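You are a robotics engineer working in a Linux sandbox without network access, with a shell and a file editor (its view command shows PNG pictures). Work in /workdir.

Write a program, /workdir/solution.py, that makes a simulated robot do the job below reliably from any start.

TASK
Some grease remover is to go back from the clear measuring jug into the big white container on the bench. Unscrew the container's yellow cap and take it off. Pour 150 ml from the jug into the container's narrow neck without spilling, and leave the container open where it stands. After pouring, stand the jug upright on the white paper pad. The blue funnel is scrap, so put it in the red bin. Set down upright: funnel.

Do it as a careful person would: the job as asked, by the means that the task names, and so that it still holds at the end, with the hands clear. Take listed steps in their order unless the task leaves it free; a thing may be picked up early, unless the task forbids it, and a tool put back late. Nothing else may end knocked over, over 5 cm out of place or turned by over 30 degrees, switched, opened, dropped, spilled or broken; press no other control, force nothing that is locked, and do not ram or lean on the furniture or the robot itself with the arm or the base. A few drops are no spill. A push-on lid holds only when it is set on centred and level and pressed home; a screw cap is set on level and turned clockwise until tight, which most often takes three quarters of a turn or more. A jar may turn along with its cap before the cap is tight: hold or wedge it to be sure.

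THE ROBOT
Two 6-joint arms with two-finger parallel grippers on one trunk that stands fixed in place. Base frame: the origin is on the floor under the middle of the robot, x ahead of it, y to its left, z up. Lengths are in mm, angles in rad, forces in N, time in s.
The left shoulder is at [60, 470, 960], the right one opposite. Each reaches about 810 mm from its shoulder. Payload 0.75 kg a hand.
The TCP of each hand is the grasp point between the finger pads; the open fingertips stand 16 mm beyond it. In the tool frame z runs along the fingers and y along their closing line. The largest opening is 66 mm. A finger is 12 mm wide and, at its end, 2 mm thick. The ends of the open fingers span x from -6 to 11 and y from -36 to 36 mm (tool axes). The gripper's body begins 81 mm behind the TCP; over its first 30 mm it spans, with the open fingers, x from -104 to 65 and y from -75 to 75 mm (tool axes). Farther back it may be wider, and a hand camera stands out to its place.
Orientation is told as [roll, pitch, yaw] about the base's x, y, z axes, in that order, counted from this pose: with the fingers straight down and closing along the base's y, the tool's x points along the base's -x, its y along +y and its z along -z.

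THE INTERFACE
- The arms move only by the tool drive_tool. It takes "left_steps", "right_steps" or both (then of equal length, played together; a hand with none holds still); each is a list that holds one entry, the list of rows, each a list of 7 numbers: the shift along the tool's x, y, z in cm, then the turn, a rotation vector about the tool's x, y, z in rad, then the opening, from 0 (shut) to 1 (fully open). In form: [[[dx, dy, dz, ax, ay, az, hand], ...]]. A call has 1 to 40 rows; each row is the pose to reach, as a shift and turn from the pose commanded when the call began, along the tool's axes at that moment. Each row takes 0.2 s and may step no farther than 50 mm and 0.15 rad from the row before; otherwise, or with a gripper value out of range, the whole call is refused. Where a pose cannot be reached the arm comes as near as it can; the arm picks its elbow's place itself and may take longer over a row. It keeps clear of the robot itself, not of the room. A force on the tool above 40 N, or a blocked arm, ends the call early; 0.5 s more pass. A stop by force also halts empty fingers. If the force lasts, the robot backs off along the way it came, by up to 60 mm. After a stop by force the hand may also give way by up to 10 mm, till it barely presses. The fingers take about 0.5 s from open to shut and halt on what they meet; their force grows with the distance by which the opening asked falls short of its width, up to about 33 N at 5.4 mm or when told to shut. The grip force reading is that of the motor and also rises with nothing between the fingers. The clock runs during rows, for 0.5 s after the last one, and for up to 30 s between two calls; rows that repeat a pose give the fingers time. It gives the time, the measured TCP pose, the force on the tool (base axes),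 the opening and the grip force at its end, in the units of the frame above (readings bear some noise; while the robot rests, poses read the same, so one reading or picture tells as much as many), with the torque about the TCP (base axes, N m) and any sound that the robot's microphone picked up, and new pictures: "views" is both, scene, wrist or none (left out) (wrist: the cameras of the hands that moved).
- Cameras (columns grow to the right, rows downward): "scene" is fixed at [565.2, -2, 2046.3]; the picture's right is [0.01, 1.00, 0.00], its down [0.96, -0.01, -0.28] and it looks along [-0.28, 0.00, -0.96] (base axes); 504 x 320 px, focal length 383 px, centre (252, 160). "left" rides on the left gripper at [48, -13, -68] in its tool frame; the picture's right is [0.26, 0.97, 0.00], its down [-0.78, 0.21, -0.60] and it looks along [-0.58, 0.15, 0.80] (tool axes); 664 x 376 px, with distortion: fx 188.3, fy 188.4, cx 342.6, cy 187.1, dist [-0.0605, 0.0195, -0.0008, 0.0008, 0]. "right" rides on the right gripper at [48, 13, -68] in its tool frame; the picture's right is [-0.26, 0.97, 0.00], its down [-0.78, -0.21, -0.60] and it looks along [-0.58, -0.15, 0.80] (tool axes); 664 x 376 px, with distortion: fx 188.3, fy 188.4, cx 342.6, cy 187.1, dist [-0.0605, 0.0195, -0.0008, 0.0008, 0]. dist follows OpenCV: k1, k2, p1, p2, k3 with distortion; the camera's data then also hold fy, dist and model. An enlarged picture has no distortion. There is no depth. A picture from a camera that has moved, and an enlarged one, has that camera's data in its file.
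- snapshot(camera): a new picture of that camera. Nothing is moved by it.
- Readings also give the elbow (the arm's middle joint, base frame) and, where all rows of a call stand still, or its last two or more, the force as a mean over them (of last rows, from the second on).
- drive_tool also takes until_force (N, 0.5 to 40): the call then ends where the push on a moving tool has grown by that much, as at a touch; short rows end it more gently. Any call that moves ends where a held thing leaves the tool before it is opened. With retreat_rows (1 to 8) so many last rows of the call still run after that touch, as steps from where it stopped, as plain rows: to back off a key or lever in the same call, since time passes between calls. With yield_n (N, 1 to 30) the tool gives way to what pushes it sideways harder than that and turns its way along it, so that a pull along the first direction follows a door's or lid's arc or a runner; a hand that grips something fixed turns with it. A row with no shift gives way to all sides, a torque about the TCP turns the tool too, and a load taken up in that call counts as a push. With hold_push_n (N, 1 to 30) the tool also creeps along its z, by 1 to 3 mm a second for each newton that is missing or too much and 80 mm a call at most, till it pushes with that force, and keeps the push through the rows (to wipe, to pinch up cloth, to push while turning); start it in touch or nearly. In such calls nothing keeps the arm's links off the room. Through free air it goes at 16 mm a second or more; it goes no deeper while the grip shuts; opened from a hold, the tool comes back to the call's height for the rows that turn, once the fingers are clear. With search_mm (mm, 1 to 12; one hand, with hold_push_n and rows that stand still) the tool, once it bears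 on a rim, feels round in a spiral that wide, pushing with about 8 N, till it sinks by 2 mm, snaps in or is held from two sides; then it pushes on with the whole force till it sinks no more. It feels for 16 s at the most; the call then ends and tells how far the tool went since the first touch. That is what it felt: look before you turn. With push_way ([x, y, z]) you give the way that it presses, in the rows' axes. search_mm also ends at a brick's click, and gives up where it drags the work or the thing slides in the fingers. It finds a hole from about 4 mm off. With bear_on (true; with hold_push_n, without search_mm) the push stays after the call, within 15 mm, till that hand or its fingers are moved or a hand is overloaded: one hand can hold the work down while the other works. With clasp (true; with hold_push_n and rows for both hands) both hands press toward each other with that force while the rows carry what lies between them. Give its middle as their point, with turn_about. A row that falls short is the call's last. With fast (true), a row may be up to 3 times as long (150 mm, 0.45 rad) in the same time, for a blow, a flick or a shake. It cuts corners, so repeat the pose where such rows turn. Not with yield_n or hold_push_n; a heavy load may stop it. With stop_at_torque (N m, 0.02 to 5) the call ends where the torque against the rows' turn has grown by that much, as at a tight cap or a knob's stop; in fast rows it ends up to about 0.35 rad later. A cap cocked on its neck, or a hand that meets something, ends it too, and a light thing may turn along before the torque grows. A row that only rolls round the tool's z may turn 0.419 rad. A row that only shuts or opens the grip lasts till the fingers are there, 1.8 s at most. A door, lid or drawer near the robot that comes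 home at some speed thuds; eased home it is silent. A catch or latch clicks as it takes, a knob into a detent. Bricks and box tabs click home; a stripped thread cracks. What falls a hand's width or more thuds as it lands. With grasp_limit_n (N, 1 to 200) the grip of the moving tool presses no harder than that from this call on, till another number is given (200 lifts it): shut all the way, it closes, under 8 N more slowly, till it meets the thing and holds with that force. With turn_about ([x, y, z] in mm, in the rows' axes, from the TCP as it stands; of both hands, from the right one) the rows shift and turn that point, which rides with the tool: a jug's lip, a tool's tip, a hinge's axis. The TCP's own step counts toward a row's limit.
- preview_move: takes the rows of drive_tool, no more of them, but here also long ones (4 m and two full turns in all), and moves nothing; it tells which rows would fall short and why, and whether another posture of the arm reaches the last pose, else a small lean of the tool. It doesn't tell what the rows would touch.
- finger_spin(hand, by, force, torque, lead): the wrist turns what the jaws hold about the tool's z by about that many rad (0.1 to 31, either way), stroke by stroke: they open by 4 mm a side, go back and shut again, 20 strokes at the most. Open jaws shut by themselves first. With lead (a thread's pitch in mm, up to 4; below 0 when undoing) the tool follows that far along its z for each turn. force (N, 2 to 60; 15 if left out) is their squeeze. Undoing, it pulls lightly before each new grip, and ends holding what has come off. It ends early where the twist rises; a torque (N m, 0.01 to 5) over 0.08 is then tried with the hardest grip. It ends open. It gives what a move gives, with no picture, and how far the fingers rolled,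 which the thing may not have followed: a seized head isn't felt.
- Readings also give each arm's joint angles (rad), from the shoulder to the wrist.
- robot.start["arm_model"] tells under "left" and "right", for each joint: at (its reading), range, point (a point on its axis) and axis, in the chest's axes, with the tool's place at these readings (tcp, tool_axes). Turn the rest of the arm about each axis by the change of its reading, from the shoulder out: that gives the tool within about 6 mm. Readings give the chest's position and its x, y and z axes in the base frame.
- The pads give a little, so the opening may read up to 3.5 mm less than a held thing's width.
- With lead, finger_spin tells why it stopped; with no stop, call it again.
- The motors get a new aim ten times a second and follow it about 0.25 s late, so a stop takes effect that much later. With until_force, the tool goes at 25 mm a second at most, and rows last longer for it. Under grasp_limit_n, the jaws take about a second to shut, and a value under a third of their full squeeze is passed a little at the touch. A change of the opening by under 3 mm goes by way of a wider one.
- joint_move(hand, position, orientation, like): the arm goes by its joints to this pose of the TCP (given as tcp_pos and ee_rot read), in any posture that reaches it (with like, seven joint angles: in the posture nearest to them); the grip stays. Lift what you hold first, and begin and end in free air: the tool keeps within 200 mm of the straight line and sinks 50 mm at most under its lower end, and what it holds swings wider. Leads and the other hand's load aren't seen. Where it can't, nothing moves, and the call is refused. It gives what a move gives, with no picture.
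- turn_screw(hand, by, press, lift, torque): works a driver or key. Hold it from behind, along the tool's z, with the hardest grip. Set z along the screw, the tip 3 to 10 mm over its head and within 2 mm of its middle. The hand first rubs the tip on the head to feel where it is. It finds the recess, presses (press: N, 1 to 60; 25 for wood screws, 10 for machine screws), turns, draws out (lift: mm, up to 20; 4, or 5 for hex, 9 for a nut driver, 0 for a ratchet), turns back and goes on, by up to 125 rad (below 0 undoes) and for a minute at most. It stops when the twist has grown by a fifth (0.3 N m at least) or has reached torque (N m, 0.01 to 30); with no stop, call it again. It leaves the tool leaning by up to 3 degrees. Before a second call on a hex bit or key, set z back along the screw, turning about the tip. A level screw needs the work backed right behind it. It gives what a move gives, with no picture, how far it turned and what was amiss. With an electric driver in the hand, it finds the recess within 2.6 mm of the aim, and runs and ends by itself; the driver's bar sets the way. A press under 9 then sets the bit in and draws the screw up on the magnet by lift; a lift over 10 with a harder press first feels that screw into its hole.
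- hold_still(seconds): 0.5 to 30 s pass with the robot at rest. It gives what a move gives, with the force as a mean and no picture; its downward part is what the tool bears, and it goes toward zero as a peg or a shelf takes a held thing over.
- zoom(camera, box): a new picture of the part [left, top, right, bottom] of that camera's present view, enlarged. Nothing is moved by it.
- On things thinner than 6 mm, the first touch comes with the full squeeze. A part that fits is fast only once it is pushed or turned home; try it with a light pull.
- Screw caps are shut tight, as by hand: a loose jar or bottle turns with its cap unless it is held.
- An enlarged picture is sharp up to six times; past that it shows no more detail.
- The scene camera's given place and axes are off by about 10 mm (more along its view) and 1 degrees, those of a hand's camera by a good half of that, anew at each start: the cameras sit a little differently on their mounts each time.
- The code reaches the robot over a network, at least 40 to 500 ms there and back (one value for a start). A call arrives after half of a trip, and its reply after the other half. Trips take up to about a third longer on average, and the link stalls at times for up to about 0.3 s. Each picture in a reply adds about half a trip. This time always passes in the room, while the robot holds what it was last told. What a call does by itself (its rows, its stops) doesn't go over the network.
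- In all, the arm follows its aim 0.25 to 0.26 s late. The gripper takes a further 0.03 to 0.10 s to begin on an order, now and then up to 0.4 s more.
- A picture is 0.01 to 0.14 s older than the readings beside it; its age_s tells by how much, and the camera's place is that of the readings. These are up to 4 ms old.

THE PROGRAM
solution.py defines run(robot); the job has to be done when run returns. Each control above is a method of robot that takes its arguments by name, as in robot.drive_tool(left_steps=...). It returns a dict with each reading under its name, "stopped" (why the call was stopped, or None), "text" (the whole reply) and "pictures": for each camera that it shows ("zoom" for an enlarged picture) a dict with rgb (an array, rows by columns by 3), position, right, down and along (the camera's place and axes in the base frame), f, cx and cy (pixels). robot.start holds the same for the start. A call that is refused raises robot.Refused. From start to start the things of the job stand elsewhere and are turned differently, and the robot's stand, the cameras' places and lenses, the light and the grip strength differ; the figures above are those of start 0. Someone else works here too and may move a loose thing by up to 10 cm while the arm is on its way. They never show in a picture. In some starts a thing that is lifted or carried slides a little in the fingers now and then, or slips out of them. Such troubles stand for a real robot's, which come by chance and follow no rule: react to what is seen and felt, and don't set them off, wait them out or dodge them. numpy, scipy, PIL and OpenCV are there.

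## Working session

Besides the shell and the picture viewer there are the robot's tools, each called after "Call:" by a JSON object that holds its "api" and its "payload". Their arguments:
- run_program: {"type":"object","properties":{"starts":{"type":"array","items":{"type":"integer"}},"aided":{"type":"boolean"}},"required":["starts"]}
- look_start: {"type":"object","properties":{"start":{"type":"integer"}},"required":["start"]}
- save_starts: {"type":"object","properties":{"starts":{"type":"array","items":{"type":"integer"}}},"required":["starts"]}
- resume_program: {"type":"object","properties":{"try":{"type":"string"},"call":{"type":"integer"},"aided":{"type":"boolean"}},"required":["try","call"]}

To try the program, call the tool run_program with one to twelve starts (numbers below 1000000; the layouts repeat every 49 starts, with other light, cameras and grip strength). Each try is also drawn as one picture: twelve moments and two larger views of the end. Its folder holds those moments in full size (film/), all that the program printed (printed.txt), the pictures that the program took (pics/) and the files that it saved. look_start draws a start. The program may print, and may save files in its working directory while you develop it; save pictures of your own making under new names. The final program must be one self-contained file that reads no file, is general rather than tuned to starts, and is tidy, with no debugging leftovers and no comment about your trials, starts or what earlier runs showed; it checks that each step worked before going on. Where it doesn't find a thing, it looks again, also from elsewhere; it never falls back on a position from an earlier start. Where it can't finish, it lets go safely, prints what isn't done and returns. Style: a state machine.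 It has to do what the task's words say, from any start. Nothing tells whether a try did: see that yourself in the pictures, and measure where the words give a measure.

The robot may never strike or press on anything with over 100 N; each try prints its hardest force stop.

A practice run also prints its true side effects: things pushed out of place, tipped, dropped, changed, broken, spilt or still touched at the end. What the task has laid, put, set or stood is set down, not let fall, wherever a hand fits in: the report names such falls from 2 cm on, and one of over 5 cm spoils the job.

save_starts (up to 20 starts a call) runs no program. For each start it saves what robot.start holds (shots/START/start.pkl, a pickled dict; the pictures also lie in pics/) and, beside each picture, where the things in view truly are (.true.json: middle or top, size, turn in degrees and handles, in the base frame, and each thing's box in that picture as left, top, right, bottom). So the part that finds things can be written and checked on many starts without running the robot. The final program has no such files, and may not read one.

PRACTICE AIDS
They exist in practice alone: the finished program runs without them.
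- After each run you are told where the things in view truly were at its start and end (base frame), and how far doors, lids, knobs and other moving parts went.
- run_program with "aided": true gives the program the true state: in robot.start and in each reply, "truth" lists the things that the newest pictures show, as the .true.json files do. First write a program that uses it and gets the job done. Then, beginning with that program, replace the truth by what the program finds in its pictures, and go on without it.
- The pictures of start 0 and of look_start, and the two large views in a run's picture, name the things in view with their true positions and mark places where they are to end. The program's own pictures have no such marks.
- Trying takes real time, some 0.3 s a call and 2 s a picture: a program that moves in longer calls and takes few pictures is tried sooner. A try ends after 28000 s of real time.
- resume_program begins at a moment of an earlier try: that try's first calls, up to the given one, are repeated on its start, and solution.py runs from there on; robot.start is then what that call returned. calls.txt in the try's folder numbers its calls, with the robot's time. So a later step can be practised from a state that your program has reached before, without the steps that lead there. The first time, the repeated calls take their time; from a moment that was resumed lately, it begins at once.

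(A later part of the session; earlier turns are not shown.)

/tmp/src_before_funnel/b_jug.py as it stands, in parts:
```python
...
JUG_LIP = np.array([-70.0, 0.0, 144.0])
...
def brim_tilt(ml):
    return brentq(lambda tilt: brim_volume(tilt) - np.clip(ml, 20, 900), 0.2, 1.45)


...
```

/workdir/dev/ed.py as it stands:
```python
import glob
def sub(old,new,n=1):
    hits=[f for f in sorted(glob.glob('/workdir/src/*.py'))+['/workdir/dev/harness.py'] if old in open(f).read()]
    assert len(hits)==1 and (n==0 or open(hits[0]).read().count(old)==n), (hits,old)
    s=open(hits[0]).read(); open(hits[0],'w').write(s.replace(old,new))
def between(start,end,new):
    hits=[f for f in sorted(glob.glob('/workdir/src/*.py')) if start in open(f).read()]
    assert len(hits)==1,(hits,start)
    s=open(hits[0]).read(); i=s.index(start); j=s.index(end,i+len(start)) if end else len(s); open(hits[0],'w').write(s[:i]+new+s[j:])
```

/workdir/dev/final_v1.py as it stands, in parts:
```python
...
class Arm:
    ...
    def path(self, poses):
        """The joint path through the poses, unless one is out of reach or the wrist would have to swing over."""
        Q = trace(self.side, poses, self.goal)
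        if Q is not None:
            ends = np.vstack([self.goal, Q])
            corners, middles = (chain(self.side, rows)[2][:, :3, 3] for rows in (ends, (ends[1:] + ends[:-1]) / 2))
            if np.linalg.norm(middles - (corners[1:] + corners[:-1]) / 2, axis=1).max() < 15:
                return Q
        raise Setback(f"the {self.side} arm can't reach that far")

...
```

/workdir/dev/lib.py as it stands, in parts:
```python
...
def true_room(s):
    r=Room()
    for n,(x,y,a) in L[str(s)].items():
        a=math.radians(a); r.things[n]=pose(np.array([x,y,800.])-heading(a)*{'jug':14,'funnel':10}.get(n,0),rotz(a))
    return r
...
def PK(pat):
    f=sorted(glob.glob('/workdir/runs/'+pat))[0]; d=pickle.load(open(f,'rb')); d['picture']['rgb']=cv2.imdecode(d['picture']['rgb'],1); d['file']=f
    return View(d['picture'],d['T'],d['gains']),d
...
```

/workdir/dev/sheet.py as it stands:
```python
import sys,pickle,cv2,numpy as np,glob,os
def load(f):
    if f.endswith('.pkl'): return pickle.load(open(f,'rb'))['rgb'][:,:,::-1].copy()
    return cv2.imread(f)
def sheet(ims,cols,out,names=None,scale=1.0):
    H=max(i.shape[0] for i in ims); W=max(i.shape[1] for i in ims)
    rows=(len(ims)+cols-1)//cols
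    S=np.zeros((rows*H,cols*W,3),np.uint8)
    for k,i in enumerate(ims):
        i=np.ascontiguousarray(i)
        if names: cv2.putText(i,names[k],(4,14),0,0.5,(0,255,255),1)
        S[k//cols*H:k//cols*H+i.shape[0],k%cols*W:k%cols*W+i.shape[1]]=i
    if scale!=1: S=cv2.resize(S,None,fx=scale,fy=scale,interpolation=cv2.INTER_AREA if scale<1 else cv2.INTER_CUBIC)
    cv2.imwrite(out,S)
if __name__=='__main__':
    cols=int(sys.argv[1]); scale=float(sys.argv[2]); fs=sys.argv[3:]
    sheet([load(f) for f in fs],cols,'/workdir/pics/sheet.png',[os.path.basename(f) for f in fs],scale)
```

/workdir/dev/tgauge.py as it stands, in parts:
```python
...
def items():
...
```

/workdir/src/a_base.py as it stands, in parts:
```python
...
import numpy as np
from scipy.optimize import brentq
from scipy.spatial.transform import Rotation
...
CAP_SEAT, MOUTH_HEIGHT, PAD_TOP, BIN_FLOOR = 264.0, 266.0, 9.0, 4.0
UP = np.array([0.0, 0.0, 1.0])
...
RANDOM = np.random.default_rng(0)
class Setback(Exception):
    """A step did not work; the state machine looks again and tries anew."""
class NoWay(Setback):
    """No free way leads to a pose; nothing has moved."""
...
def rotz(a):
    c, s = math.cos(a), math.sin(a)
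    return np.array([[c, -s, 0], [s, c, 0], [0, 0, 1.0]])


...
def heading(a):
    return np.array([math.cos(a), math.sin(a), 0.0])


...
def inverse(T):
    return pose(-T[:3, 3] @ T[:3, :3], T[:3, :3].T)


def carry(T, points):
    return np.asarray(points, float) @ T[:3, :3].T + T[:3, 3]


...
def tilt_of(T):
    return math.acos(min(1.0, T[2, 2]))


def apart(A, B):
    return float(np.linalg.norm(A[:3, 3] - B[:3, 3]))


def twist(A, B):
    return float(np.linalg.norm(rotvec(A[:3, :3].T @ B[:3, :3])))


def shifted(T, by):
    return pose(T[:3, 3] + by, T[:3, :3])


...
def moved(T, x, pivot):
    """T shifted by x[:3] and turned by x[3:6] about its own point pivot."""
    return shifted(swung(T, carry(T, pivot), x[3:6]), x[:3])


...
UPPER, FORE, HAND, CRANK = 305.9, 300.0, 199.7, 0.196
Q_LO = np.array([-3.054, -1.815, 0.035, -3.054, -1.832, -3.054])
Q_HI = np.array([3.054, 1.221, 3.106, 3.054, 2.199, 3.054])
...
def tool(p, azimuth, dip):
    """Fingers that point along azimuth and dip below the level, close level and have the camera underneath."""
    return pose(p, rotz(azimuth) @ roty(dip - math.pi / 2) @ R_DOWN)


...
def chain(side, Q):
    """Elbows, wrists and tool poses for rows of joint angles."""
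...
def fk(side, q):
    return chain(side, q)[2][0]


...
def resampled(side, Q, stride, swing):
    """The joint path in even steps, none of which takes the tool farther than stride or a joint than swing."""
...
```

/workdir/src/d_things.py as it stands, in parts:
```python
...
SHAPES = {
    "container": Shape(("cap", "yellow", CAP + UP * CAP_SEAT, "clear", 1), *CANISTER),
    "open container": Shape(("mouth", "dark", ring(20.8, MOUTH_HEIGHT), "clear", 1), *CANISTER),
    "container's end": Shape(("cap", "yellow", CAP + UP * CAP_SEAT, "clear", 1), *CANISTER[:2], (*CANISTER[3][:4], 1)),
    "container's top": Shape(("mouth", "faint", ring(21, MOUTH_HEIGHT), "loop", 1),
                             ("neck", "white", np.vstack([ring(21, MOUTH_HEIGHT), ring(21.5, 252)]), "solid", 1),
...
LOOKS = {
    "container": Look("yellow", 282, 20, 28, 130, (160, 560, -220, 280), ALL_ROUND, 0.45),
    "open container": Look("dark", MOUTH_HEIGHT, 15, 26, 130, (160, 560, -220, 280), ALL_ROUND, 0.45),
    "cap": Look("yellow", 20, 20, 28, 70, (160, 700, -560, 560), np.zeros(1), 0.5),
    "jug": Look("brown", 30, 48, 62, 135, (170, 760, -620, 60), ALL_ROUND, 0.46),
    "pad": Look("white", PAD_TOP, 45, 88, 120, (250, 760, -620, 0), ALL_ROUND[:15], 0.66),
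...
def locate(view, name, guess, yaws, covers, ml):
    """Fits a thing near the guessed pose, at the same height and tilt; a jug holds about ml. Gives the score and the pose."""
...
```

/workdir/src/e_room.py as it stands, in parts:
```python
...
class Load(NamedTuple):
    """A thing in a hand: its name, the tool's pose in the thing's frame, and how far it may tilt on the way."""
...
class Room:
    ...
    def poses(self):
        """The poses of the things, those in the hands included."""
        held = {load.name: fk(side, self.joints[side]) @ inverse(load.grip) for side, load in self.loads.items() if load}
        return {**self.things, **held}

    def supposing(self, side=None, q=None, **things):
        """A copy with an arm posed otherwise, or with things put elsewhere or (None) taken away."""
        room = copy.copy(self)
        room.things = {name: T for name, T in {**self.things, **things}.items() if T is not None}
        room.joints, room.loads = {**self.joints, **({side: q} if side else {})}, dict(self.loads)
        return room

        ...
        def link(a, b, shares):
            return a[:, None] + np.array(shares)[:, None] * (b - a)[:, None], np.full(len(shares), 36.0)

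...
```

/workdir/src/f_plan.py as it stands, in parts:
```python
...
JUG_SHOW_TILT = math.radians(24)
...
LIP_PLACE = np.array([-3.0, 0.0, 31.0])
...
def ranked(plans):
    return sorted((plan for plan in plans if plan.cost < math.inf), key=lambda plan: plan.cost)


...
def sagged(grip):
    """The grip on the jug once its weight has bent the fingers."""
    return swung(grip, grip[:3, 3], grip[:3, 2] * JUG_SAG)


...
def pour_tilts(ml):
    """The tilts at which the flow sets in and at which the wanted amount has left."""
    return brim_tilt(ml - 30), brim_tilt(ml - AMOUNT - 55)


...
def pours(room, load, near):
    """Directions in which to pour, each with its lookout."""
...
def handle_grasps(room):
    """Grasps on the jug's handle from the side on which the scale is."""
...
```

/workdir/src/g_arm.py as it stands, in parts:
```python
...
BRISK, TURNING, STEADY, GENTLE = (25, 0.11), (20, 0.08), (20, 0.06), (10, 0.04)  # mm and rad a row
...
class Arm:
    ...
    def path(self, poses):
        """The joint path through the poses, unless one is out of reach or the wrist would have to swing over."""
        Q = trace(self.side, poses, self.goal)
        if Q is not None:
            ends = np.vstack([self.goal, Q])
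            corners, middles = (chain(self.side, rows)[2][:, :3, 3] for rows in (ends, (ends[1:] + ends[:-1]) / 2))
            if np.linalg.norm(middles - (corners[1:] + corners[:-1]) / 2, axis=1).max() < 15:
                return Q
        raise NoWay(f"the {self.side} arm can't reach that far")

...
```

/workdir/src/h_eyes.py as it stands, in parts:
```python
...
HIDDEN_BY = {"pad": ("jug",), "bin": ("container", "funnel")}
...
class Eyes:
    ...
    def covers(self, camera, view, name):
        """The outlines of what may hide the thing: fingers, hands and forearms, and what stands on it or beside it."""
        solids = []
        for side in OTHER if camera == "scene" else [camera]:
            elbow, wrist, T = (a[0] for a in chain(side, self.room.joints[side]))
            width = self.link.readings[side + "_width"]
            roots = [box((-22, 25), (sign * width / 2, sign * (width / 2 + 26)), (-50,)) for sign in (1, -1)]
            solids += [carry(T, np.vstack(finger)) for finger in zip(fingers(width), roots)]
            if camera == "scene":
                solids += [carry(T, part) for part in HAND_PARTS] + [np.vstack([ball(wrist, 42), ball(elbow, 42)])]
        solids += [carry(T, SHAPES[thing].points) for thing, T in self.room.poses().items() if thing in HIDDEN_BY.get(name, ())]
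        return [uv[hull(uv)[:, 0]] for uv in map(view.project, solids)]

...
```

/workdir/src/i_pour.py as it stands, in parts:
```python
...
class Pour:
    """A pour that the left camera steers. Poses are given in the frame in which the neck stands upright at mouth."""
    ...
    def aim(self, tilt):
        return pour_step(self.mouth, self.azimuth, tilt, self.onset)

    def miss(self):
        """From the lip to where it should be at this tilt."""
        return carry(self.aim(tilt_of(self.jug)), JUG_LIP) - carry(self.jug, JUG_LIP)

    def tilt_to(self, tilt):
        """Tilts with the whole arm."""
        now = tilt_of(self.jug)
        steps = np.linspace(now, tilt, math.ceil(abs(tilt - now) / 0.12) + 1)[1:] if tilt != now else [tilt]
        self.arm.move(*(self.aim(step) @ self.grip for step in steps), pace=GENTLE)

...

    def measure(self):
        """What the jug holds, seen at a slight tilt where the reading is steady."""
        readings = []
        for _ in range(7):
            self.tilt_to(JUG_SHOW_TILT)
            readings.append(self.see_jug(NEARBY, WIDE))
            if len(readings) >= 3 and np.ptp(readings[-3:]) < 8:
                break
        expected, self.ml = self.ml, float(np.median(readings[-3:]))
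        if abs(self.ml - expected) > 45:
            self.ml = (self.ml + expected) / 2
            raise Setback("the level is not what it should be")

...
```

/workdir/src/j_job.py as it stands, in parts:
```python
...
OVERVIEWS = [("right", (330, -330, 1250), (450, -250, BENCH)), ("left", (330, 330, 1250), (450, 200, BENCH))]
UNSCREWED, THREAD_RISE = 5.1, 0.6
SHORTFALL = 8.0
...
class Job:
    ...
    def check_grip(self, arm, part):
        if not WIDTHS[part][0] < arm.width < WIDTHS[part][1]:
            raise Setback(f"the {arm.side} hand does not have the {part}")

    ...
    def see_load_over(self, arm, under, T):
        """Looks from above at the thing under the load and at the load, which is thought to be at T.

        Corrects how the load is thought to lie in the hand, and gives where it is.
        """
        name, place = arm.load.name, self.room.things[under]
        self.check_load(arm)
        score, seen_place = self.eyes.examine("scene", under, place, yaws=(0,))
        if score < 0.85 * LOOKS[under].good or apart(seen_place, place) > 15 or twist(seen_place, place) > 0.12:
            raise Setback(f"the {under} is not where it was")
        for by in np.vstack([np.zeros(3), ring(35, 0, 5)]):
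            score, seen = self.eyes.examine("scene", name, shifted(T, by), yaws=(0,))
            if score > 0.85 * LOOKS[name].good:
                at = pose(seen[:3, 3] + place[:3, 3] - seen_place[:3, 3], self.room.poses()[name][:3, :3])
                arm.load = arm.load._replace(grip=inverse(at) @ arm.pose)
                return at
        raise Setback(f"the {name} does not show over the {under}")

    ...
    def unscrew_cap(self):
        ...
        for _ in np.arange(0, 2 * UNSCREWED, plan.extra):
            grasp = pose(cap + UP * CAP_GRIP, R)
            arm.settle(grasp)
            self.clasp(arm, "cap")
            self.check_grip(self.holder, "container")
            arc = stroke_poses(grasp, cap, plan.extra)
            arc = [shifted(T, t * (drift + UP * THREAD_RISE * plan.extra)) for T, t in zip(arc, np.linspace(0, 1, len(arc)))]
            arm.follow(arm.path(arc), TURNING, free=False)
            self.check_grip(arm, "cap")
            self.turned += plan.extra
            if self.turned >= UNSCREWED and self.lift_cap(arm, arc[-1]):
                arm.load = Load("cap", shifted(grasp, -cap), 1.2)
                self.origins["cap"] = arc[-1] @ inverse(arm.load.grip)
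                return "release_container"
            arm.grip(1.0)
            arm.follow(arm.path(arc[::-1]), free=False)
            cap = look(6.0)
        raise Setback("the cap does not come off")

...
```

View /workdir/runs/048_start117/film.png

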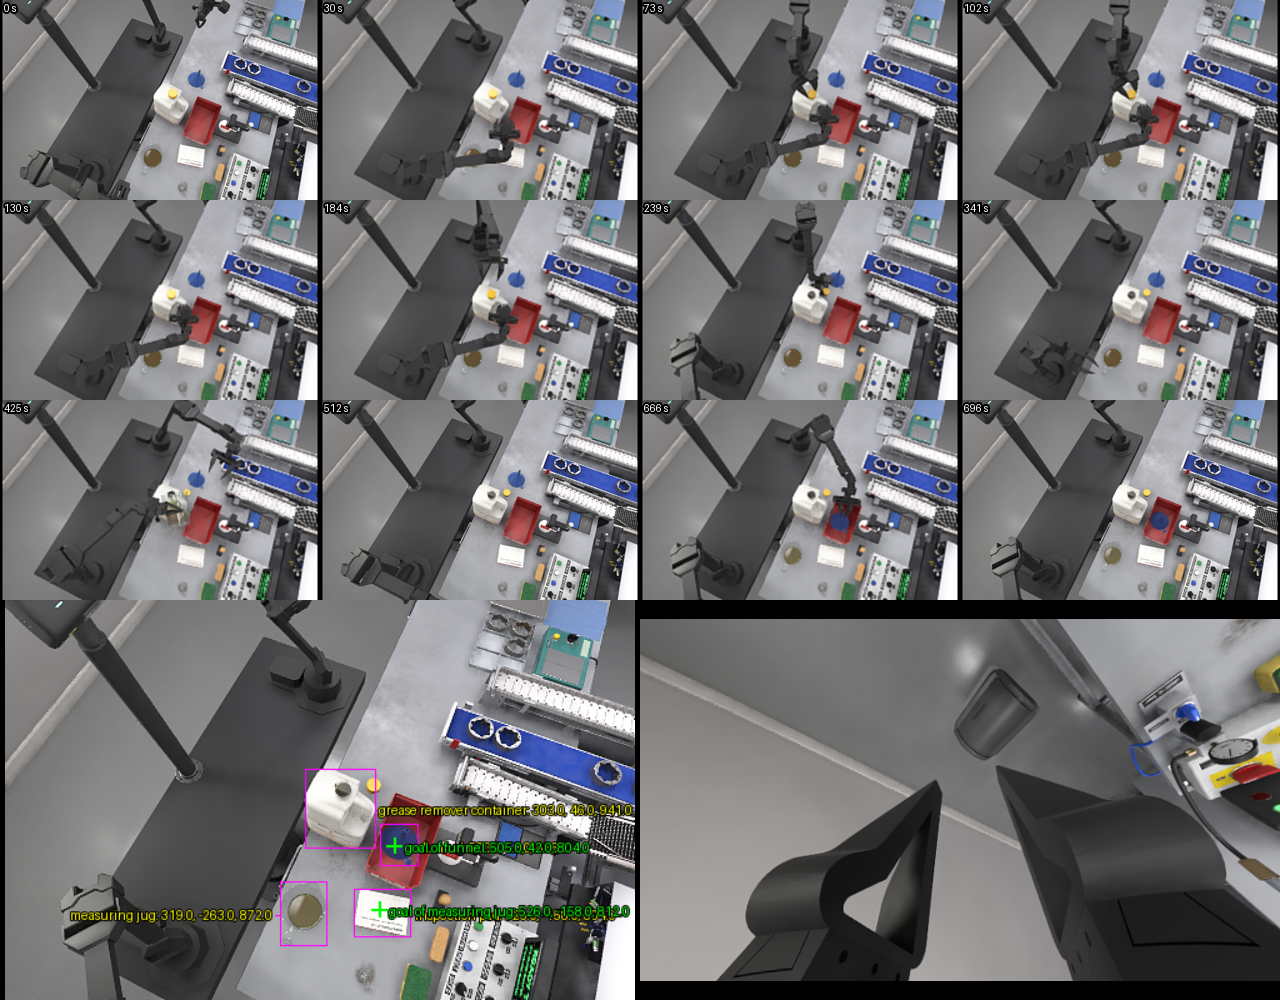

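```bash
cd /workdir; awk '{printf "%s:%s:%s ", $1,$2,substr($4,1,2)}' runs/048_start117/calls.txt; echo; ls runs/048_start117/pics | grep png | tr '\n' ' '; echo; echo; awk '{printf "%s:%s:%s ", $1,$2,substr($4,1,2)}' runs/048_start128/calls.txt; echo;  ls runs/048_start128/pics | grep png | tail -20 | tr '\n' ' '; cat runs/048_start128/pics/$(ls runs/048_start128/pics | grep json | tail -1)
```

```text
1:5.0:jo 2:7.2:dr 3:8.3:jo 4:10.5:dr 5:10.8:sn 6:11.3:zo 7:13.3:zo 8:15.3:zo 9:18.8:zo 10:19.7:zo 11:20.9:zo 12:29.9:dr 13:30.2:zo 14:33.2:dr 15:33.6:zo 16:36.1:dr 17:37.3:dr 18:38.5:dr 19:38.9:zo 20:40.8:dr 21:42.2:dr 22:43.8:dr 23:50.3:dr 24:50.6:zo 25:52.7:dr 26:57.9:dr 27:58.3:zo 28:63.9:dr 29:64.2:zo 30:66.1:dr 31:67.7:dr 32:73.0:dr 33:74.6:dr 34:79.6:dr 35:80.0:zo 36:81.4:dr 37:83.0:dr 38:88.1:dr 39:89.7:dr 40:94.8:dr 41:95.1:zo 42:97.1:dr 43:102.1:dr 44:103.7:dr 45:108.8:dr 46:109.1:zo 47:111.1:dr 48:116.1:dr 49:117.4:dr 50:118.4:dr 51:119.7:dr 52:121.1:dr 53:123.0:dr 54:124.0:jo 55:130.5:dr 56:132.1:dr 57:133.7:dr 58:140.6:dr 59:140.9:sn 60:141.4:zo 61:143.8:zo 62:146.2:zo 63:150.4:zo 64:151.3:zo 65:152.9:zo 66:163.2:dr 67:163.5:zo 68:167.3:dr 69:167.6:zo 70:170.4:dr 71:171.6:dr 72:171.9:zo 73:174.1:dr 74:175.5:dr 75:177.1:dr 76:183.7:dr 77:184.1:zo 78:186.3:dr 79:187.3:dr 80:191.5:dr 81:191.8:zo 82:196.6:dr 83:196.9:zo 84:198.8:dr 85:199.9:dr 86:201.5:dr 87:205.6:dr 88:206.8:dr 89:208.7:dr 90:210.3:dr 91:212.0:dr 92:218.9:dr 93:226.3:dr 94:229.5:dr 95:231.1:dr 96:232.4:dr 97:233.4:dr 98:234.4:dr 99:235.5:dr 100:236.5:dr 101:237.6:dr 102:238.6:dr 103:239.8:dr 104:241.4:dr 105:243.3:dr 106:248.9:dr 107:249.2:sn 108:249.6:zo 109:251.8:zo 110:254.1:zo 111:257.9:zo 112:258.7:zo 113:260.2:zo 114:261.7:zo 115:269.9:dr 116:271.9:dr 117:272.2:zo 118:288.2:dr 119:288.5:zo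 120:306.8:dr 121:307.1:zo 122:322.9:dr 123:323.2:zo 124:340.7:dr 125:341.7:dr 126:343.8:dr 127:344.8:dr 128:346.4:dr 129:349.6:dr 130:355.6:dr 131:355.9:zo 132:361.9:dr 133:362.2:zo 134:368.1:zo 135:374.1:dr 136:374.4:zo 137:375.0:zo 138:381.9:dr 139:382.3:zo 140:384.1:dr 141:384.4:zo 142:386.0:dr 143:386.3:zo 144:388.6:dr 145:389.0:zo 146:391.4:dr 147:391.7:zo 148:393.9:dr 149:394.2:zo 150:396.6:dr 151:397.0:zo 152:397.9:zo 153:398.5:zo 154:400.0:dr 155:400.3:zo 156:401.8:dr 157:402.1:zo 158:403.8:dr 159:404.2:zo 160:405.6:dr 161:406.0:zo 162:407.4:dr 163:407.7:zo 164:409.4:dr 165:409.7:zo 166:411.1:dr 167:411.4:zo 168:412.9:dr 169:413.3:zo 170:414.8:dr 171:415.1:zo 172:416.7:dr 173:416.9:zo 174:418.4:dr 175:418.8:zo 176:420.2:dr 177:420.5:zo 178:421.9:dr 179:422.2:zo 180:424.7:dr 181:425.0:zo 182:426.4:dr 183:426.8:zo 184:428.3:dr 185:428.6:zo 186:430.4:dr 187:430.7:zo 188:432.3:dr 189:432.6:zo 190:434.5:dr 191:435.9:dr 192:440.6:dr 193:441.6:dr 194:441.9:zo 195:444.5:dr 196:444.8:zo 197:446.7:dr 198:447.0:zo 199:453.6:dr 200:458.8:dr 201:460.0:dr 202:461.0:dr 203:461.3:zo 204:466.8:dr 205:467.3:sn 206:467.7:zo 207:469.6:zo 208:471.6:zo 209:472.4:zo 210:473.7:zo 211:475.1:zo 212:481.0:dr 213:482.3:dr 214:482.6:zo 215:488.1:dr 216:488.4:sn 217:488.9:zo 218:491.1:zo 219:493.1:zo 220:493.9:zo 221:495.2:zo 222:496.5:zo 223:502.1:dr 224:503.3:dr 225:504.3:dr 226:505.3:dr 227:505.7:zo 228:511.3:dr 229:511.7:sn 230:512.2:zo 231:514.3:zo 232:516.3:zo 233:517.1:zo 234:518.4:zo 235:519.6:zo 236:525.3:dr 237:526.5:dr 238:527.5:dr 239:527.9:zo 240:534.7:dr 241:535.0:sn 242:535.4:zo 243:537.3:zo 244:539.2:zo 245:539.9:zo 246:541.1:zo 247:542.4:zo 248:549.1:dr 249:550.4:dr 250:550.7:zo 251:558.1:dr 252:558.4:sn 253:558.8:zo 254:560.5:zo 255:562.2:zo 256:562.9:zo 257:564.0:zo 258:565.2:zo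 259:570.1:dr 260:572.4:dr 261:573.8:dr 262:574.8:dr 263:575.8:dr 264:576.8:dr 265:577.8:dr 266:578.9:dr 267:579.9:dr 268:580.9:dr 269:581.9:dr 270:582.9:dr 271:584.1:dr 272:585.1:dr 273:586.7:dr 274:589.2:dr 275:596.7:dr 276:600.1:dr 277:600.4:sn 278:600.9:zo 279:602.8:zo 280:604.6:zo 281:607.6:zo 282:608.3:zo 283:609.7:zo 284:610.9:zo 285:623.8:dr 286:624.1:zo 287:626.8:dr 288:627.1:zo 289:629.1:dr 290:630.3:dr 291:630.6:zo 292:632.8:dr 293:634.4:dr 294:636.4:dr 295:641.5:dr 296:641.8:zo 297:643.0:zo 298:644.6:dr 299:645.7:dr 300:646.8:dr 301:647.1:zo 302:648.2:zo 303:650.2:dr 304:651.2:dr 305:651.5:zo 306:652.6:zo 307:654.3:dr 308:654.6:zo 309:655.7:zo 310:658.2:dr 311:659.8:dr 312:661.1:dr 313:662.1:dr 314:663.1:dr 315:664.1:dr 316:665.1:dr 317:666.2:dr 318:667.2:dr 319:668.2:dr 320:669.2:dr 321:670.2:dr 322:671.2:dr 323:672.2:dr 324:673.2:dr 325:674.4:dr 326:676.0:dr 327:677.5:dr 328:679.1:dr 329:685.3:dr 330:685.6:sn 331:686.0:zo 332:687.8:zo 333:689.5:zo 334:692.6:zo 335:693.3:zo 336:694.5:zo 337:695.7:zo 
000_left.png 000_right.png 000_scene.png 006_scene.png 007_zoom.png 008_zoom.png 009_zoom.png 010_zoom.png 012_zoom.png 013_zoom.png 016_zoom.png 018_zoom.png 023_zoom.png 030_zoom.png 034_zoom.png 037_zoom.png 045_zoom.png 053_zoom.png 060_zoom.png 077_scene.png 078_zoom.png 079_zoom.png 080_zoom.png 081_zoom.png 083_zoom.png 084_zoom.png 087_zoom.png 089_zoom.png 092_zoom.png 099_zoom.png 103_zoom.png 106_zoom.png 133_scene.png 134_zoom.png 135_zoom.png 136_zoom.png 137_zoom.png 138_zoom.png 139_zoom.png 140_zoom.png 144_zoom.png 147_zoom.png 150_zoom.png 152_zoom.png 162_zoom.png 165_zoom.png 166_zoom.png 168_zoom.png 169_zoom.png 172_zoom.png 174_zoom.png 176_zoom.png 178_zoom.png 180_zoom.png 182_zoom.png 184_zoom.png 185_zoom.png 186_zoom.png 188_zoom.png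 190_zoom.png 193_zoom.png 195_zoom.png 197_zoom.png 199_zoom.png 201_zoom.png 203_zoom.png 205_zoom.png 207_zoom.png 209_zoom.png 211_zoom.png 213_zoom.png 216_zoom.png 218_zoom.png 220_zoom.png 222_zoom.png 224_zoom.png 229_zoom.png 231_zoom.png 233_zoom.png 239_zoom.png 241_scene.png 242_zoom.png 243_zoom.png 244_zoom.png 245_zoom.png 246_zoom.png 247_zoom.png 250_zoom.png 252_scene.png 253_zoom.png 254_zoom.png 255_zoom.png 256_zoom.png 257_zoom.png 258_zoom.png 263_zoom.png 265_scene.png 266_zoom.png 267_zoom.png 268_zoom.png 269_zoom.png 270_zoom.png 271_zoom.png 275_zoom.png 277_scene.png 278_zoom.png 279_zoom.png 280_zoom.png 281_zoom.png 282_zoom.png 283_zoom.png 286_zoom.png 288_scene.png 289_zoom.png 290_zoom.png 291_zoom.png 292_zoom.png 293_zoom.png 294_zoom.png 314_scene.png 315_zoom.png 316_zoom.png 317_zoom.png 318_zoom.png 319_zoom.png 320_zoom.png 321_zoom.png 323_zoom.png 325_zoom.png 328_zoom.png 334_zoom.png 335_zoom.png 339_zoom.png 340_zoom.png 343_zoom.png 344_zoom.png 346_zoom.png 347_zoom.png 369_scene.png 370_zoom.png 371_zoom.png 372_zoom.png 373_zoom.png 374_zoom.png 375_zoom.png 376_zoom.png 

1:4.2:jo 2:6.4:dr 3:7.3:jo 4:9.4:dr 5:9.5:sn 6:9.8:zo 7:11.6:zo 8:13.4:zo 9:16.2:zo 10:16.8:zo 11:17.8:zo 12:26.5:dr 13:26.7:zo 14:29.6:dr 15:29.8:zo 16:32.3:dr 17:33.4:dr 18:33.5:zo 19:35.7:dr 20:37.2:dr 21:44.4:dr 22:44.6:zo 23:46.4:dr 24:52.1:dr 25:52.3:zo 26:58.2:dr 27:58.4:zo 28:60.0:dr 29:61.5:dr 30:67.4:dr 31:68.9:dr 32:74.5:dr 33:74.7:zo 34:76.5:dr 35:82.4:dr 36:83.8:dr 37:89.5:dr 38:89.7:zo 39:91.5:dr 40:97.4:dr 41:98.9:dr 42:104.4:dr 43:104.5:zo 44:106.4:dr 45:112.3:dr 46:113.5:dr 47:115.2:dr 48:116.7:dr 49:118.4:dr 50:124.9:dr 51:131.0:dr 52:132.4:dr 53:133.5:dr 54:134.4:dr 55:135.3:dr 56:136.1:dr 57:137.0:dr 58:137.9:dr 59:138.7:dr 60:139.6:dr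 61:140.5:dr 62:141.4:dr 63:142.3:dr 64:143.4:dr 65:144.9:dr 66:146.6:dr 67:152.6:dr 68:152.8:sn 69:153.0:zo 70:154.8:zo 71:156.6:zo 72:159.8:zo 73:160.3:zo 74:161.2:zo 75:162.2:zo 76:167.2:dr 77:167.3:zo 78:171.4:dr 79:171.5:zo 80:174.5:dr 81:175.4:dr 82:176.7:dr 83:178.2:dr 84:184.9:dr 85:187.5:dr 86:189.0:dr 87:190.7:dr 88:197.3:dr 89:197.5:sn 90:197.7:zo 91:200.0:zo 92:202.0:zo 93:205.8:zo 94:206.3:zo 95:207.4:zo 96:208.5:zo 97:216.2:dr 98:217.5:dr 99:217.7:zo 100:237.6:dr 101:237.8:zo 102:256.8:dr 103:257.0:zo 104:277.6:dr 105:278.5:dr 106:279.8:dr 107:281.3:dr 108:283.5:dr 109:289.2:dr 110:289.4:zo 111:297.0:dr 112:297.2:zo 113:304.5:zo 114:310.5:dr 115:310.6:zo 116:311.1:zo 117:318.4:dr 118:318.6:zo 119:320.5:dr 120:320.6:zo 121:322.4:dr 122:322.6:zo 123:324.2:dr 124:324.5:zo 125:326.4:dr 126:326.6:zo 127:328.0:dr 128:328.2:zo 129:329.9:dr 130:330.1:zo 131:332.3:dr 132:332.5:zo 133:334.7:dr 134:334.9:zo 135:337.0:dr 136:337.1:zo 137:339.2:dr 138:339.4:zo 139:340.1:zo 140:340.5:zo 141:341.8:dr 142:341.9:zo 143:343.4:dr 144:343.5:zo 145:345.0:dr 146:345.1:zo 147:346.6:dr 148:346.7:zo 149:348.0:dr 150:348.1:zo 151:349.4:dr 152:349.6:zo 153:350.8:dr 154:350.9:zo 155:352.4:dr 156:352.5:zo 157:353.8:dr 158:354.0:zo 159:357.6:dr 160:357.8:zo 161:359.3:dr 162:359.4:zo 163:360.7:dr 164:360.9:zo 165:362.4:dr 166:362.6:zo 167:363.8:dr 168:364.0:zo 169:365.2:dr 170:365.4:zo 171:366.6:dr 172:366.8:zo 173:368.1:dr 174:368.2:zo 175:374.1:dr 
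168_zoom.png 169_zoom.png 170_zoom.png 172_zoom.png 174_zoom.png 176_zoom.png 178_zoom.png 180_zoom.png 182_zoom.png 184_zoom.png 186_zoom.png 188_zoom.png 191_zoom.png 193_zoom.png 195_zoom.png 197_zoom.png 199_zoom.png 201_zoom.png 203_zoom.png 205_zoom.png {"position": [448.1, 296.8, 1101.1], "right": [0.9547, -0.0294, -0.296], "down": [0.2807, 0.419, 0.8635], "along": [0.0986, -0.9075, 0.4083], "f": 767.8, "cx": 326.5, "cy": 377.0, "age_s": 0.101}
```

```bash
cd /workdir; p=runs/048_start117/pics; python3 dev/sheet.py 3 0.75 $p/239_zoom.png $p/250_zoom.png $p/263_zoom.png $p/275_zoom.png $p/286_zoom.png $p/244_zoom.png; cat $p/239_zoom.json; echo; cat $p/244_zoom.json; echo; cat $p/000_scene.json
```

```text
{"position": [408.0, -312.5, 1969.1], "right": [0.9165, 0.4001, 0.0], "down": [0.3745, -0.8579, -0.3519], "along": [-0.1408, 0.3225, -0.9361], "f": 1490.0, "cx": 9.6, "cy": -271.5, "age_s": 0.085}
{"position": [408.0, -312.5, 1969.1], "right": [0.9165, 0.4001, 0.0], "down": [0.3745, -0.8579, -0.3519], "along": [-0.1408, 0.3225, -0.9361], "f": 1490.0, "cx": 9.6, "cy": -271.5, "age_s": 0.081}
{"position": [408.0, -312.5, 1969.1], "right": [0.9165, 0.4001, 0.0], "down": [0.3745, -0.8579, -0.3519], "along": [-0.1408, 0.3225, -0.9361], "f": 307.3, "cx": 252.0, "cy": 160.0, "age_s": 0.118}
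```

View /workdir/pics/sheet.png

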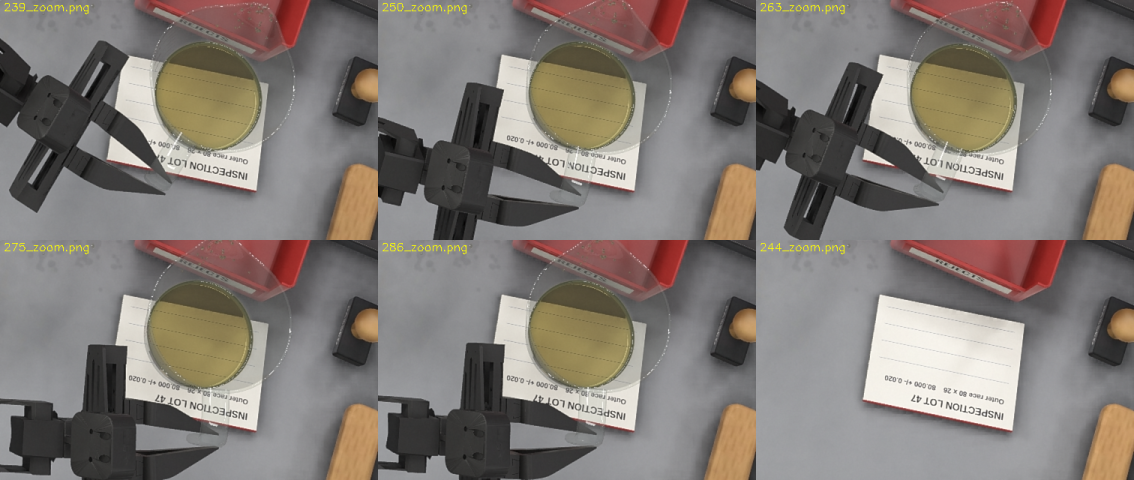

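```bash
cd /workdir; cat > dev/tpad.py <<'E'
exec(open('/workdir/dev/lib.py').read())
part=int(sys.argv[1])
files=[]
for lg in sorted(glob.glob('/workdir/runs/0*/log.txt')):
    if int(lg.split('/')[-2][:3])<38: continue
    st=None; k=0
    for l in open(lg):
        if ' STATE ' in l: st=l.split()[3]
        if st=='stand_jug' and 'examine scene pad' in l and k<2:
            n=[w for w in l.split() if w.startswith('v') and w.endswith('_pad')][0]; files.append(os.path.dirname(lg)[14:]+'/'+n+'.pk'); k+=1
for f in files[part::2]:
    v,d=PK(f); g=d['guess']; cov=d['covers']; out=[]
    for c in (cov,cov[:-1]):
        s,T=locate(v,'pad',g,(0,),c,160); out.append('%.2f %4.1f %.2f'%(s,apart(T,g),twist(T,g)))
    # a pad that lies elsewhere
    worst=[0,0]
    for a in range(3):
        w=shifted(g,heading(RANDOM.uniform(0,6.3))*RANDOM.uniform(25,70))
        for i,c in enumerate((cov,cov[:-1])):
            s,T=locate(v,'pad',w,(0,),c,160)
            if apart(T,w)<15 and twist(T,w)<.12: worst[i]=max(worst[i],s)
    print(f,' | '.join(out),'false %.2f %.2f'%tuple(worst),flush=True)
E
(timeout 200 python3 dev/tpad.py 0 > /tmp/a.txt & timeout 200 python3 dev/tpad.py 1 > /tmp/b.txt; wait); cat /tmp/a.txt /tmp/b.txt | sort -k2 -n | awk 'NR<=28'; echo; cat /tmp/a.txt /tmp/b.txt | sort -k6 -n | head -12; echo; cat /tmp/a.txt /tmp/b.txt | sort -k11 -n | tail -5; cat /tmp/a.txt /tmp/b.txt | wc -l
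```

```text
039_start37/v263_pad.pk 0.62  0.6 0.00 | 0.95  0.2 0.00 false 0.00 0.00
044_start67/v191_pad.pk 0.68  0.7 0.01 | 0.76  0.3 0.00 false 0.16 0.00
039_start37/v274_pad.pk 0.78  0.1 0.00 | 0.98  0.2 0.00 false 0.00 0.00
040_start33/v238_pad.pk 0.82  0.7 0.00 | 0.92  0.5 0.00 false 0.00 0.43
044_start82/v198_pad.pk 0.82  1.1 0.00 | 0.84  0.7 0.00 false 0.00 0.00
040_start18/v184_pad.pk 0.87  0.3 0.00 | 0.91  0.0 0.00 false 0.00 0.00
047_start188/v185_pad.pk 0.88  0.5 0.00 | 0.89  0.3 0.00 false 0.00 0.00
040_start66/v179_pad.pk 0.90  0.5 0.00 | 0.81  0.7 0.00 false 0.00 0.00
040_start66/v194_pad.pk 0.90  0.4 0.00 | 0.88  0.2 0.00 false 0.00 0.00
044_start77/v181_pad.pk 0.90  0.7 0.00 | 0.84  0.8 0.00 false 0.00 0.00
040_start33/v224_pad.pk 0.91  0.3 0.00 | 0.91  0.4 0.00 false 0.00 0.00
047_start139/v186_pad.pk 0.91  1.0 0.00 | 0.69  0.9 0.00 false 0.00 0.00
047_start90/v183_pad.pk 0.91  0.6 0.00 | 0.80  0.3 0.00 false 0.00 0.40
039_start51/v188_pad.pk 0.92  0.5 0.00 | 0.92  0.2 0.00 false 0.00 0.00
040_start64/v192_pad.pk 0.92  0.7 0.00 | 0.90  0.7 0.00 false 0.00 0.00
039_start51/v176_pad.pk 0.93  0.3 0.00 | 0.94  0.1 0.00 false 0.00 0.00
039_start54/v215_pad.pk 0.93  0.2 0.00 | 0.90  0.3 0.00 false 0.00 0.00
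040_start55/v196_pad.pk 0.93  0.3 0.00 | 0.84  0.3 0.00 false 0.22 0.37
040_start59/v231_pad.pk 0.93  0.8 0.00 | 0.94  0.2 0.00 false 0.00 0.00
044_start69/v182_pad.pk 0.93  0.9 0.00 | 0.94  0.2 0.00 false 0.00 0.00
039_start50/v200_pad.pk 0.94  0.6 0.00 | 0.96  0.1 0.00 false 0.00 0.00
040_start54/v216_pad.pk 0.94  0.1 0.00 | 0.91  0.3 0.00 false 0.00 0.00
044_start77/v194_pad.pk 0.95  0.5 0.00 | 0.78  0.3 0.00 false 0.00 0.00
039_start38/v175_pad.pk 0.96  0.6 0.00 | 0.95  0.1 0.00 false 0.00 0.00
044_start82/v214_pad.pk 0.96  0.7 0.00 | 0.96  0.4 0.00 false 0.00 0.29
047_start124/v231_pad.pk 0.96  0.6 0.00 | 0.77  0.8 0.00 false 0.00 0.00
047_start139/v202_pad.pk 0.96  1.1 0.00 | 0.94  0.4 0.00 false 0.00 0.25
039_start35/v183_pad.pk 0.97  0.5 0.00 | 0.97  0.1 0.00 false 0.00 0.00

047_start139/v186_pad.pk 0.91  1.0 0.00 | 0.69  0.9 0.00 false 0.00 0.00
044_start72/v204_pad.pk 1.00  0.1 0.00 | 0.74  0.1 0.00 false 0.00 0.00
039_start56/v165_pad.pk 1.00  0.4 0.00 | 0.76  0.8 0.00 false 0.00 0.00
044_start67/v191_pad.pk 0.68  0.7 0.01 | 0.76  0.3 0.00 false 0.16 0.00
047_start124/v231_pad.pk 0.96  0.6 0.00 | 0.77  0.8 0.00 false 0.00 0.00
040_start70/v185_pad.pk 1.00  0.2 0.00 | 0.78  0.2 0.00 false 0.00 0.00
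044_start77/v194_pad.pk 0.95  0.5 0.00 | 0.78  0.3 0.00 false 0.00 0.00
044_start75/v177_pad.pk 1.00  0.6 0.00 | 0.79  0.3 0.00 false 0.00 0.00
044_start76/v180_pad.pk 1.00  0.7 0.00 | 0.80  0.4 0.01 false 0.00 0.00
047_start90/v183_pad.pk 0.91  0.6 0.00 | 0.80  0.3 0.00 false 0.00 0.40
039_start36/v187_pad.pk 1.00  0.3 0.00 | 0.81  0.2 0.00 false 0.00 0.00
040_start64/v206_pad.pk 0.97  0.7 0.00 | 0.81  0.5 0.00 false 0.00 0.00

047_start90/v183_pad.pk 0.91  0.6 0.00 | 0.80  0.3 0.00 false 0.00 0.40
040_start55/v207_pad.pk 0.97  0.4 0.00 | 0.94  0.2 0.00 false 0.00 0.41
040_start33/v238_pad.pk 0.82  0.7 0.00 | 0.92  0.5 0.00 false 0.00 0.43
044_start74/v177_pad.pk 1.00  0.3 0.00 | 0.84  0.2 0.00 false 0.59 0.47
044_start74/v192_pad.pk 1.00  0.2 0.00 | 0.97  0.1 0.00 false 0.00 0.58
76
```

```bash
cd /workdir; python3 - <<'E'
import glob,re
for f in sorted(glob.glob('runs/04[0-7]*/log.txt')):
    ls=open(f).read().split('\n')
    i=[k for k,l in enumerate(ls) if 'STATE release_container' in l]
    if not i: continue
    i=i[0]; j=i-1
    while ' grip ' not in ls[j]: j-=1
    out=[]
    for l in ls[j+1:i]:
        m=re.search(r'mv (\w+) \[([^\]]*)\].*F \[([^\]]*)\]',l)
        if m: out.append((float(m[2].split()[2]),[float(x) for x in m[3].split(',')]))
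    n=sum(' grip ' in l for l in ls[[k for k,l in enumerate(ls) if 'STATE unscrew' in l][0]:i])
    print(f[5:16],(n+1)//2,' '.join('%+.0f:%.0f/%.0f'%(z-out[0][0],F[2],sum(x*x for x in F)**.5) for z,F in out[:-1]))
E
```

```text
040_start18 6 +0:-8/21 +20:-9/21
040_start33 6 +0:-9/29 +21:-10/22
040_start54 8 +0:-7/21 +18:-8/21
040_start55 6 +0:-7/14 +16:-9/16
040_start57 6 +0:-6/19 +18:-8/17
040_start59 6 +0:-0/17 +15:-9/17
040_start62 4 +0:-8/19 +16:-8/13
040_start63 6 +0:-6/18 +22:-7/17
040_start64 4 +0:-1/17 +19:-2/4
040_start66 6 +0:-6/21 +19:-7/16
040_start70 4 +0:-6/11 +16:-10/10
044_start65 4 +0:0/16 +15:-9/14
044_start67 6 +0:-8/25 +18:-7/20
044_start69 6 +0:-7/20 +18:-8/21
044_start71 4 +0:0/18 +8:-9/18 +16:-6/15
044_start72 8 +0:-0/13 +14:-6/16
044_start73 4 +0:1/10 +10:-9/12
044_start74 4 +0:-8/18 +14:-10/16
044_start75 8 +0:-0/23 +10:-8/19
044_start76 4 +0:-5/18 +17:-9/20
044_start77 4 +0:0/12 +11:-9/14
044_start78 5 +0:-0/10 +12:-9/12
044_start82 6 +0:-8/27 +15:-10/20
047_start12 8 +0:-1/22 +15:-7/20
047_start13 8 +0:-6/25 +13:-10/29
047_start18 8 +0:-6/20 +10:-11/27
047_start90 8 +0:-6/30 +16:-9/28
```

```bash
cd /workdir; python3 - <<'E'
exec(open('/workdir/dev/ed.py').read())
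sub("from scipy.optimize import brentq","from scipy.optimize import brentq, least_squares")
sub('''        raise NoWay(f"the {self.side} arm can't reach that far")''','''        raise Setback(f"the {self.side} arm can't reach that far")''')
between("    def tilt_to(self, tilt):","    def measure(self):",'''    def steer(self, q, tilt, whole=True):
        """Joint angles near q for that tilt, reached with the whole arm or the wrist alone; and the jug's pose there.

        The jug's roll and heading give a little where a wrist that is almost straight would have to swing round.
        """
        kept, weights = (0, [500, 150, 80]) if whole else (3, [500, 0, 0])
        lip, held = carry(self.aim(tilt), JUG_LIP), inverse(self.grip)
        low, high = np.maximum(Q_LO + 0.08, [-9, -9, CRANK + 0.3, -9, -9, -9])[kept:], Q_HI[kept:] - 0.08

        def errors(free):
            J = fk("right", np.append(q[:kept], free)) @ held
            askew = [tilt_of(J) - tilt, J[2, 1], J[:3, 1] @ heading(self.azimuth)]
            return np.concatenate([carry(J, JUG_LIP) - lip, np.multiply(askew, weights), 10 * (free - q[kept:])])

        found = np.append(q[:kept], least_squares(errors, np.clip(q[kept:], low + 1e-3, high - 1e-3), bounds=(low, high), ftol=1e-4).x)
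        return found, fk("right", found) @ held

    def tilt_to(self, tilt):
        """Tilts with the whole arm."""
        now, path = tilt_of(self.jug), [self.arm.q]
        for step in np.linspace(now, tilt, int(abs(tilt - now) / 0.12) + 2)[1:]:
            path.append(self.steer(path[-1], step)[0])
        self.arm.follow(path[1:], GENTLE)

    def nod_to(self, tilt):
        """Tilts about the lip with the wrist alone, which moves finely; with the whole arm if that won't do."""
        q, J = self.steer(self.arm.q, tilt, whole=False)
        if np.linalg.norm(carry(J, JUG_LIP) - carry(self.aim(tilt), JUG_LIP)) > 4 or abs(J[2, 1]) > 0.08:
            self.tilt_to(tilt)
        else:
            self.arm.follow([q], GENTLE)

''')
sub('''        solids += [carry(T, SHAPES[thing].points) for thing, T in self.room.poses().items() if thing in HIDDEN_BY.get(name, ())]
''','''        others = self.room.things if name == "pad" else self.room.poses()  # the pad shows through a jug that hovers over it
        solids += [carry(T, SHAPES[thing].points) for thing, T in others.items() if thing in HIDDEN_BY.get(name, ())]
''')
sub('''        if score < 0.85 * LOOKS[under].good or apart(seen_place, place) > 15 or twist(seen_place, place) > 0.12:
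''','''        enough = np.interp(self.failures[self.task], [0, 3], [0.85, 0.4])  # each setback was followed by a clear look at it
        if score < enough * LOOKS[under].good or apart(seen_place, place) > 15 or twist(seen_place, place) > 0.12:
''')
sub('''                self.check_grip(arm, "cap")
                return True
''','''                self.check_grip(arm, "cap")
                return True
            if self.link.readings[arm.side + "_ft_force"][2] < -CAP_PULL:
                break
''')
sub("UNSCREWED, THREAD_RISE = 5.1, 0.6","UNSCREWED, THREAD_RISE, CAP_PULL = 5.1, 0.6, 18.0")
E
cat > dev/tsteer.py <<'E'
exec(open('/workdir/dev/lib.py').read())
import types
class FA:
    def __init__(s,q): s.q=q; s.log=[]
    @property
    def pose(s): return fk('right',s.q)
    def follow(s,path,pace):
        Q=resampled('right',np.vstack([s.q,path]),*pace); s.log.append(Q); s.q=Q[-1]+RANDOM.normal(0,.002,6)
for s in eval(sys.argv[1]):
    r=true_room(s); J=r.things.pop('jug'); rows=[]
    for dip in (10,18):
        grip=sagged(tool([98,6,92],math.pi/2,math.radians(dip)))
        g=ranked(handle_grasps(r.supposing(jug=pose(J[:3,3],rotz(-.6)))))
        if not g: continue
        for plan in ranked(pours(r,Load('jug',grip),g[0].path[-1]))[:2]:
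            for k in range(2):
                p=Pour.__new__(Pour); p.arm=FA(plan.path[0]); p.azimuth=plan.extra[0]; p.ml=307
                p.mouth=carry(r.things['container'],UP*MOUTH_HEIGHT)+RANDOM.normal(0,12,3); p.onset=pour_tilts(307)[0]
                p.grip=moved(grip,np.r_[RANDOM.normal(0,8,3),RANDOM.normal(0,.05,3)],np.zeros(3))
                t0=time.process_time()
                for _ in range(3): p.tilt_to(JUG_SHOW_TILT)
                ready=brim_tilt(352)
                for t in np.linspace(JUG_SHOW_TILT,ready,5)[1:]: p.tilt_to(t)
                p.nod_to(ready); n=len(p.arm.log); terr=0
                for t in list(np.linspace(ready,math.radians(69.5),16))+[math.radians(65.5)]:
                    p.grip=moved(p.grip,np.r_[RANDOM.normal(0,.7,3),RANDOM.normal(0,.003,3)],np.zeros(3)); p.nod_to(t)
                    terr=max(terr,abs(tilt_of(fk('right',p.arm.log[-1][-1])@inverse(p.grip))-t))
                Q=np.vstack(p.arm.log[n:]); Js=chain('right',Q)[2]@inverse(p.grip); ends=np.array([q[-1] for q in p.arm.log[n:]])
                lip=max(np.linalg.norm((carry(K,JUG_LIP)-p.mouth-rotz(p.azimuth)@LIP_PLACE)[:2]) for K in chain('right',p.arm.log[-1])[2]@inverse(p.grip))
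                sw=max(np.abs(q[-1]-q[0]).max() for q in p.arm.log[n:]); p.tilt_to(JUG_SHOW_TILT); A=np.vstack(p.arm.log)
                rows.append([lip,terr*57,np.abs(Js[:,2,1]).max()*57,np.abs(Js[:,:3,1]@heading(p.azimuth)).max()*57,sw,-np.abs(A[:,4]).min(),-np.minimum(A-Q_LO,Q_HI-A).min(),abs(tilt_of(p.jug)-JUG_SHOW_TILT)*57,np.linalg.norm(p.miss()),(time.process_time()-t0)/30])
    if rows: print(s,'lip %.1f tilt %.2f roll %.1f head %.1f swing %.2f q4 %.2f lim %.2f back %.1f %.1f cpu %.3f'%tuple(np.max(rows,0)),flush=True)
E
(timeout 170 python3 dev/tsteer.py "[30,26,34,35,38,33,41,3,5,0,11]" > /tmp/a.txt & timeout 170 python3 dev/tsteer.py "[1,2,4,6,12,15,21,23,37,47,19]" > /tmp/b.txt; wait); cat /tmp/a.txt /tmp/b.txt
```

```text
30 lip 5.1 tilt 0.12 roll 5.3 head 16.5 swing 0.38 q4 -0.00 lim -0.07 back 0.3 2.7 cpu 0.007
26 lip 4.7 tilt 0.01 roll 3.5 head 14.6 swing 0.51 q4 -0.21 lim -0.69 back 0.1 3.5 cpu 0.004
34 lip 4.9 tilt 0.04 roll 4.9 head 9.2 swing 0.37 q4 -0.19 lim -0.62 back 0.3 2.9 cpu 0.005
35 lip 3.1 tilt 0.03 roll 4.8 head 10.2 swing 0.31 q4 -0.04 lim -0.68 back 0.5 3.5 cpu 0.004
38 lip 3.5 tilt 0.08 roll 4.8 head 10.8 swing 0.47 q4 -0.01 lim -0.59 back 0.2 3.7 cpu 0.005
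33 lip 3.4 tilt 0.14 roll 5.8 head 11.3 swing 0.83 q4 -0.01 lim -0.08 back 0.3 3.1 cpu 0.006
41 lip 3.0 tilt 0.02 roll 4.9 head 8.0 swing 0.38 q4 -0.02 lim -0.55 back 0.2 3.0 cpu 0.005
3 lip 2.0 tilt 0.05 roll 4.4 head 11.4 swing 0.43 q4 -0.13 lim -0.60 back 0.5 3.2 cpu 0.004
5 lip 3.2 tilt 0.10 roll 4.7 head 13.4 swing 0.44 q4 -0.09 lim -0.47 back 0.4 2.8 cpu 0.004
0 lip 6.5 tilt 0.19 roll 4.7 head 23.5 swing 0.34 q4 -0.00 lim -0.08 back 0.2 3.0 cpu 0.005
11 lip 3.1 tilt 0.01 roll 5.2 head 10.7 swing 0.30 q4 -0.00 lim -0.89 back 0.1 3.2 cpu 0.004
1 lip 4.5 tilt 0.01 roll 4.7 head 11.8 swing 0.30 q4 -0.13 lim -0.63 back 0.2 3.5 cpu 0.004
2 lip 3.6 tilt 0.02 roll 4.9 head 12.7 swing 0.27 q4 -0.01 lim -0.34 back 0.2 2.8 cpu 0.005
4 lip 4.0 tilt 0.01 roll 5.8 head 11.1 swing 0.24 q4 -0.09 lim -0.95 back 0.4 3.7 cpu 0.005
6 lip 3.1 tilt 0.03 roll 4.7 head 11.1 swing 0.58 q4 -0.27 lim -0.21 back 0.5 2.5 cpu 0.004
12 lip 4.7 tilt 0.15 roll 4.6 head 10.3 swing 0.44 q4 -0.00 lim -0.43 back 0.2 3.4 cpu 0.005
15 lip 3.7 tilt 0.05 roll 4.3 head 10.7 swing 0.37 q4 -0.13 lim -0.57 back 0.5 2.6 cpu 0.004
21 lip 4.4 tilt 0.01 roll 5.0 head 10.6 swing 0.30 q4 -0.05 lim -0.79 back 0.2 3.1 cpu 0.004
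23 lip 4.3 tilt 0.01 roll 5.1 head 10.0 swing 0.35 q4 -0.06 lim -0.88 back 0.2 4.0 cpu 0.005
37 lip 4.5 tilt 0.04 roll 4.5 head 10.1 swing 0.26 q4 -0.04 lim -0.67 back 0.2 2.2 cpu 0.005
47 lip 5.1 tilt 0.01 roll 4.8 head 9.7 swing 0.27 q4 -0.02 lim -0.91 back 0.1 3.4 cpu 0.004
19 lip 2.6 tilt 0.01 roll 5.5 head 10.1 swing 0.31 q4 -0.01 lim -0.97 back 0.3 3.0 cpu 0.005
```

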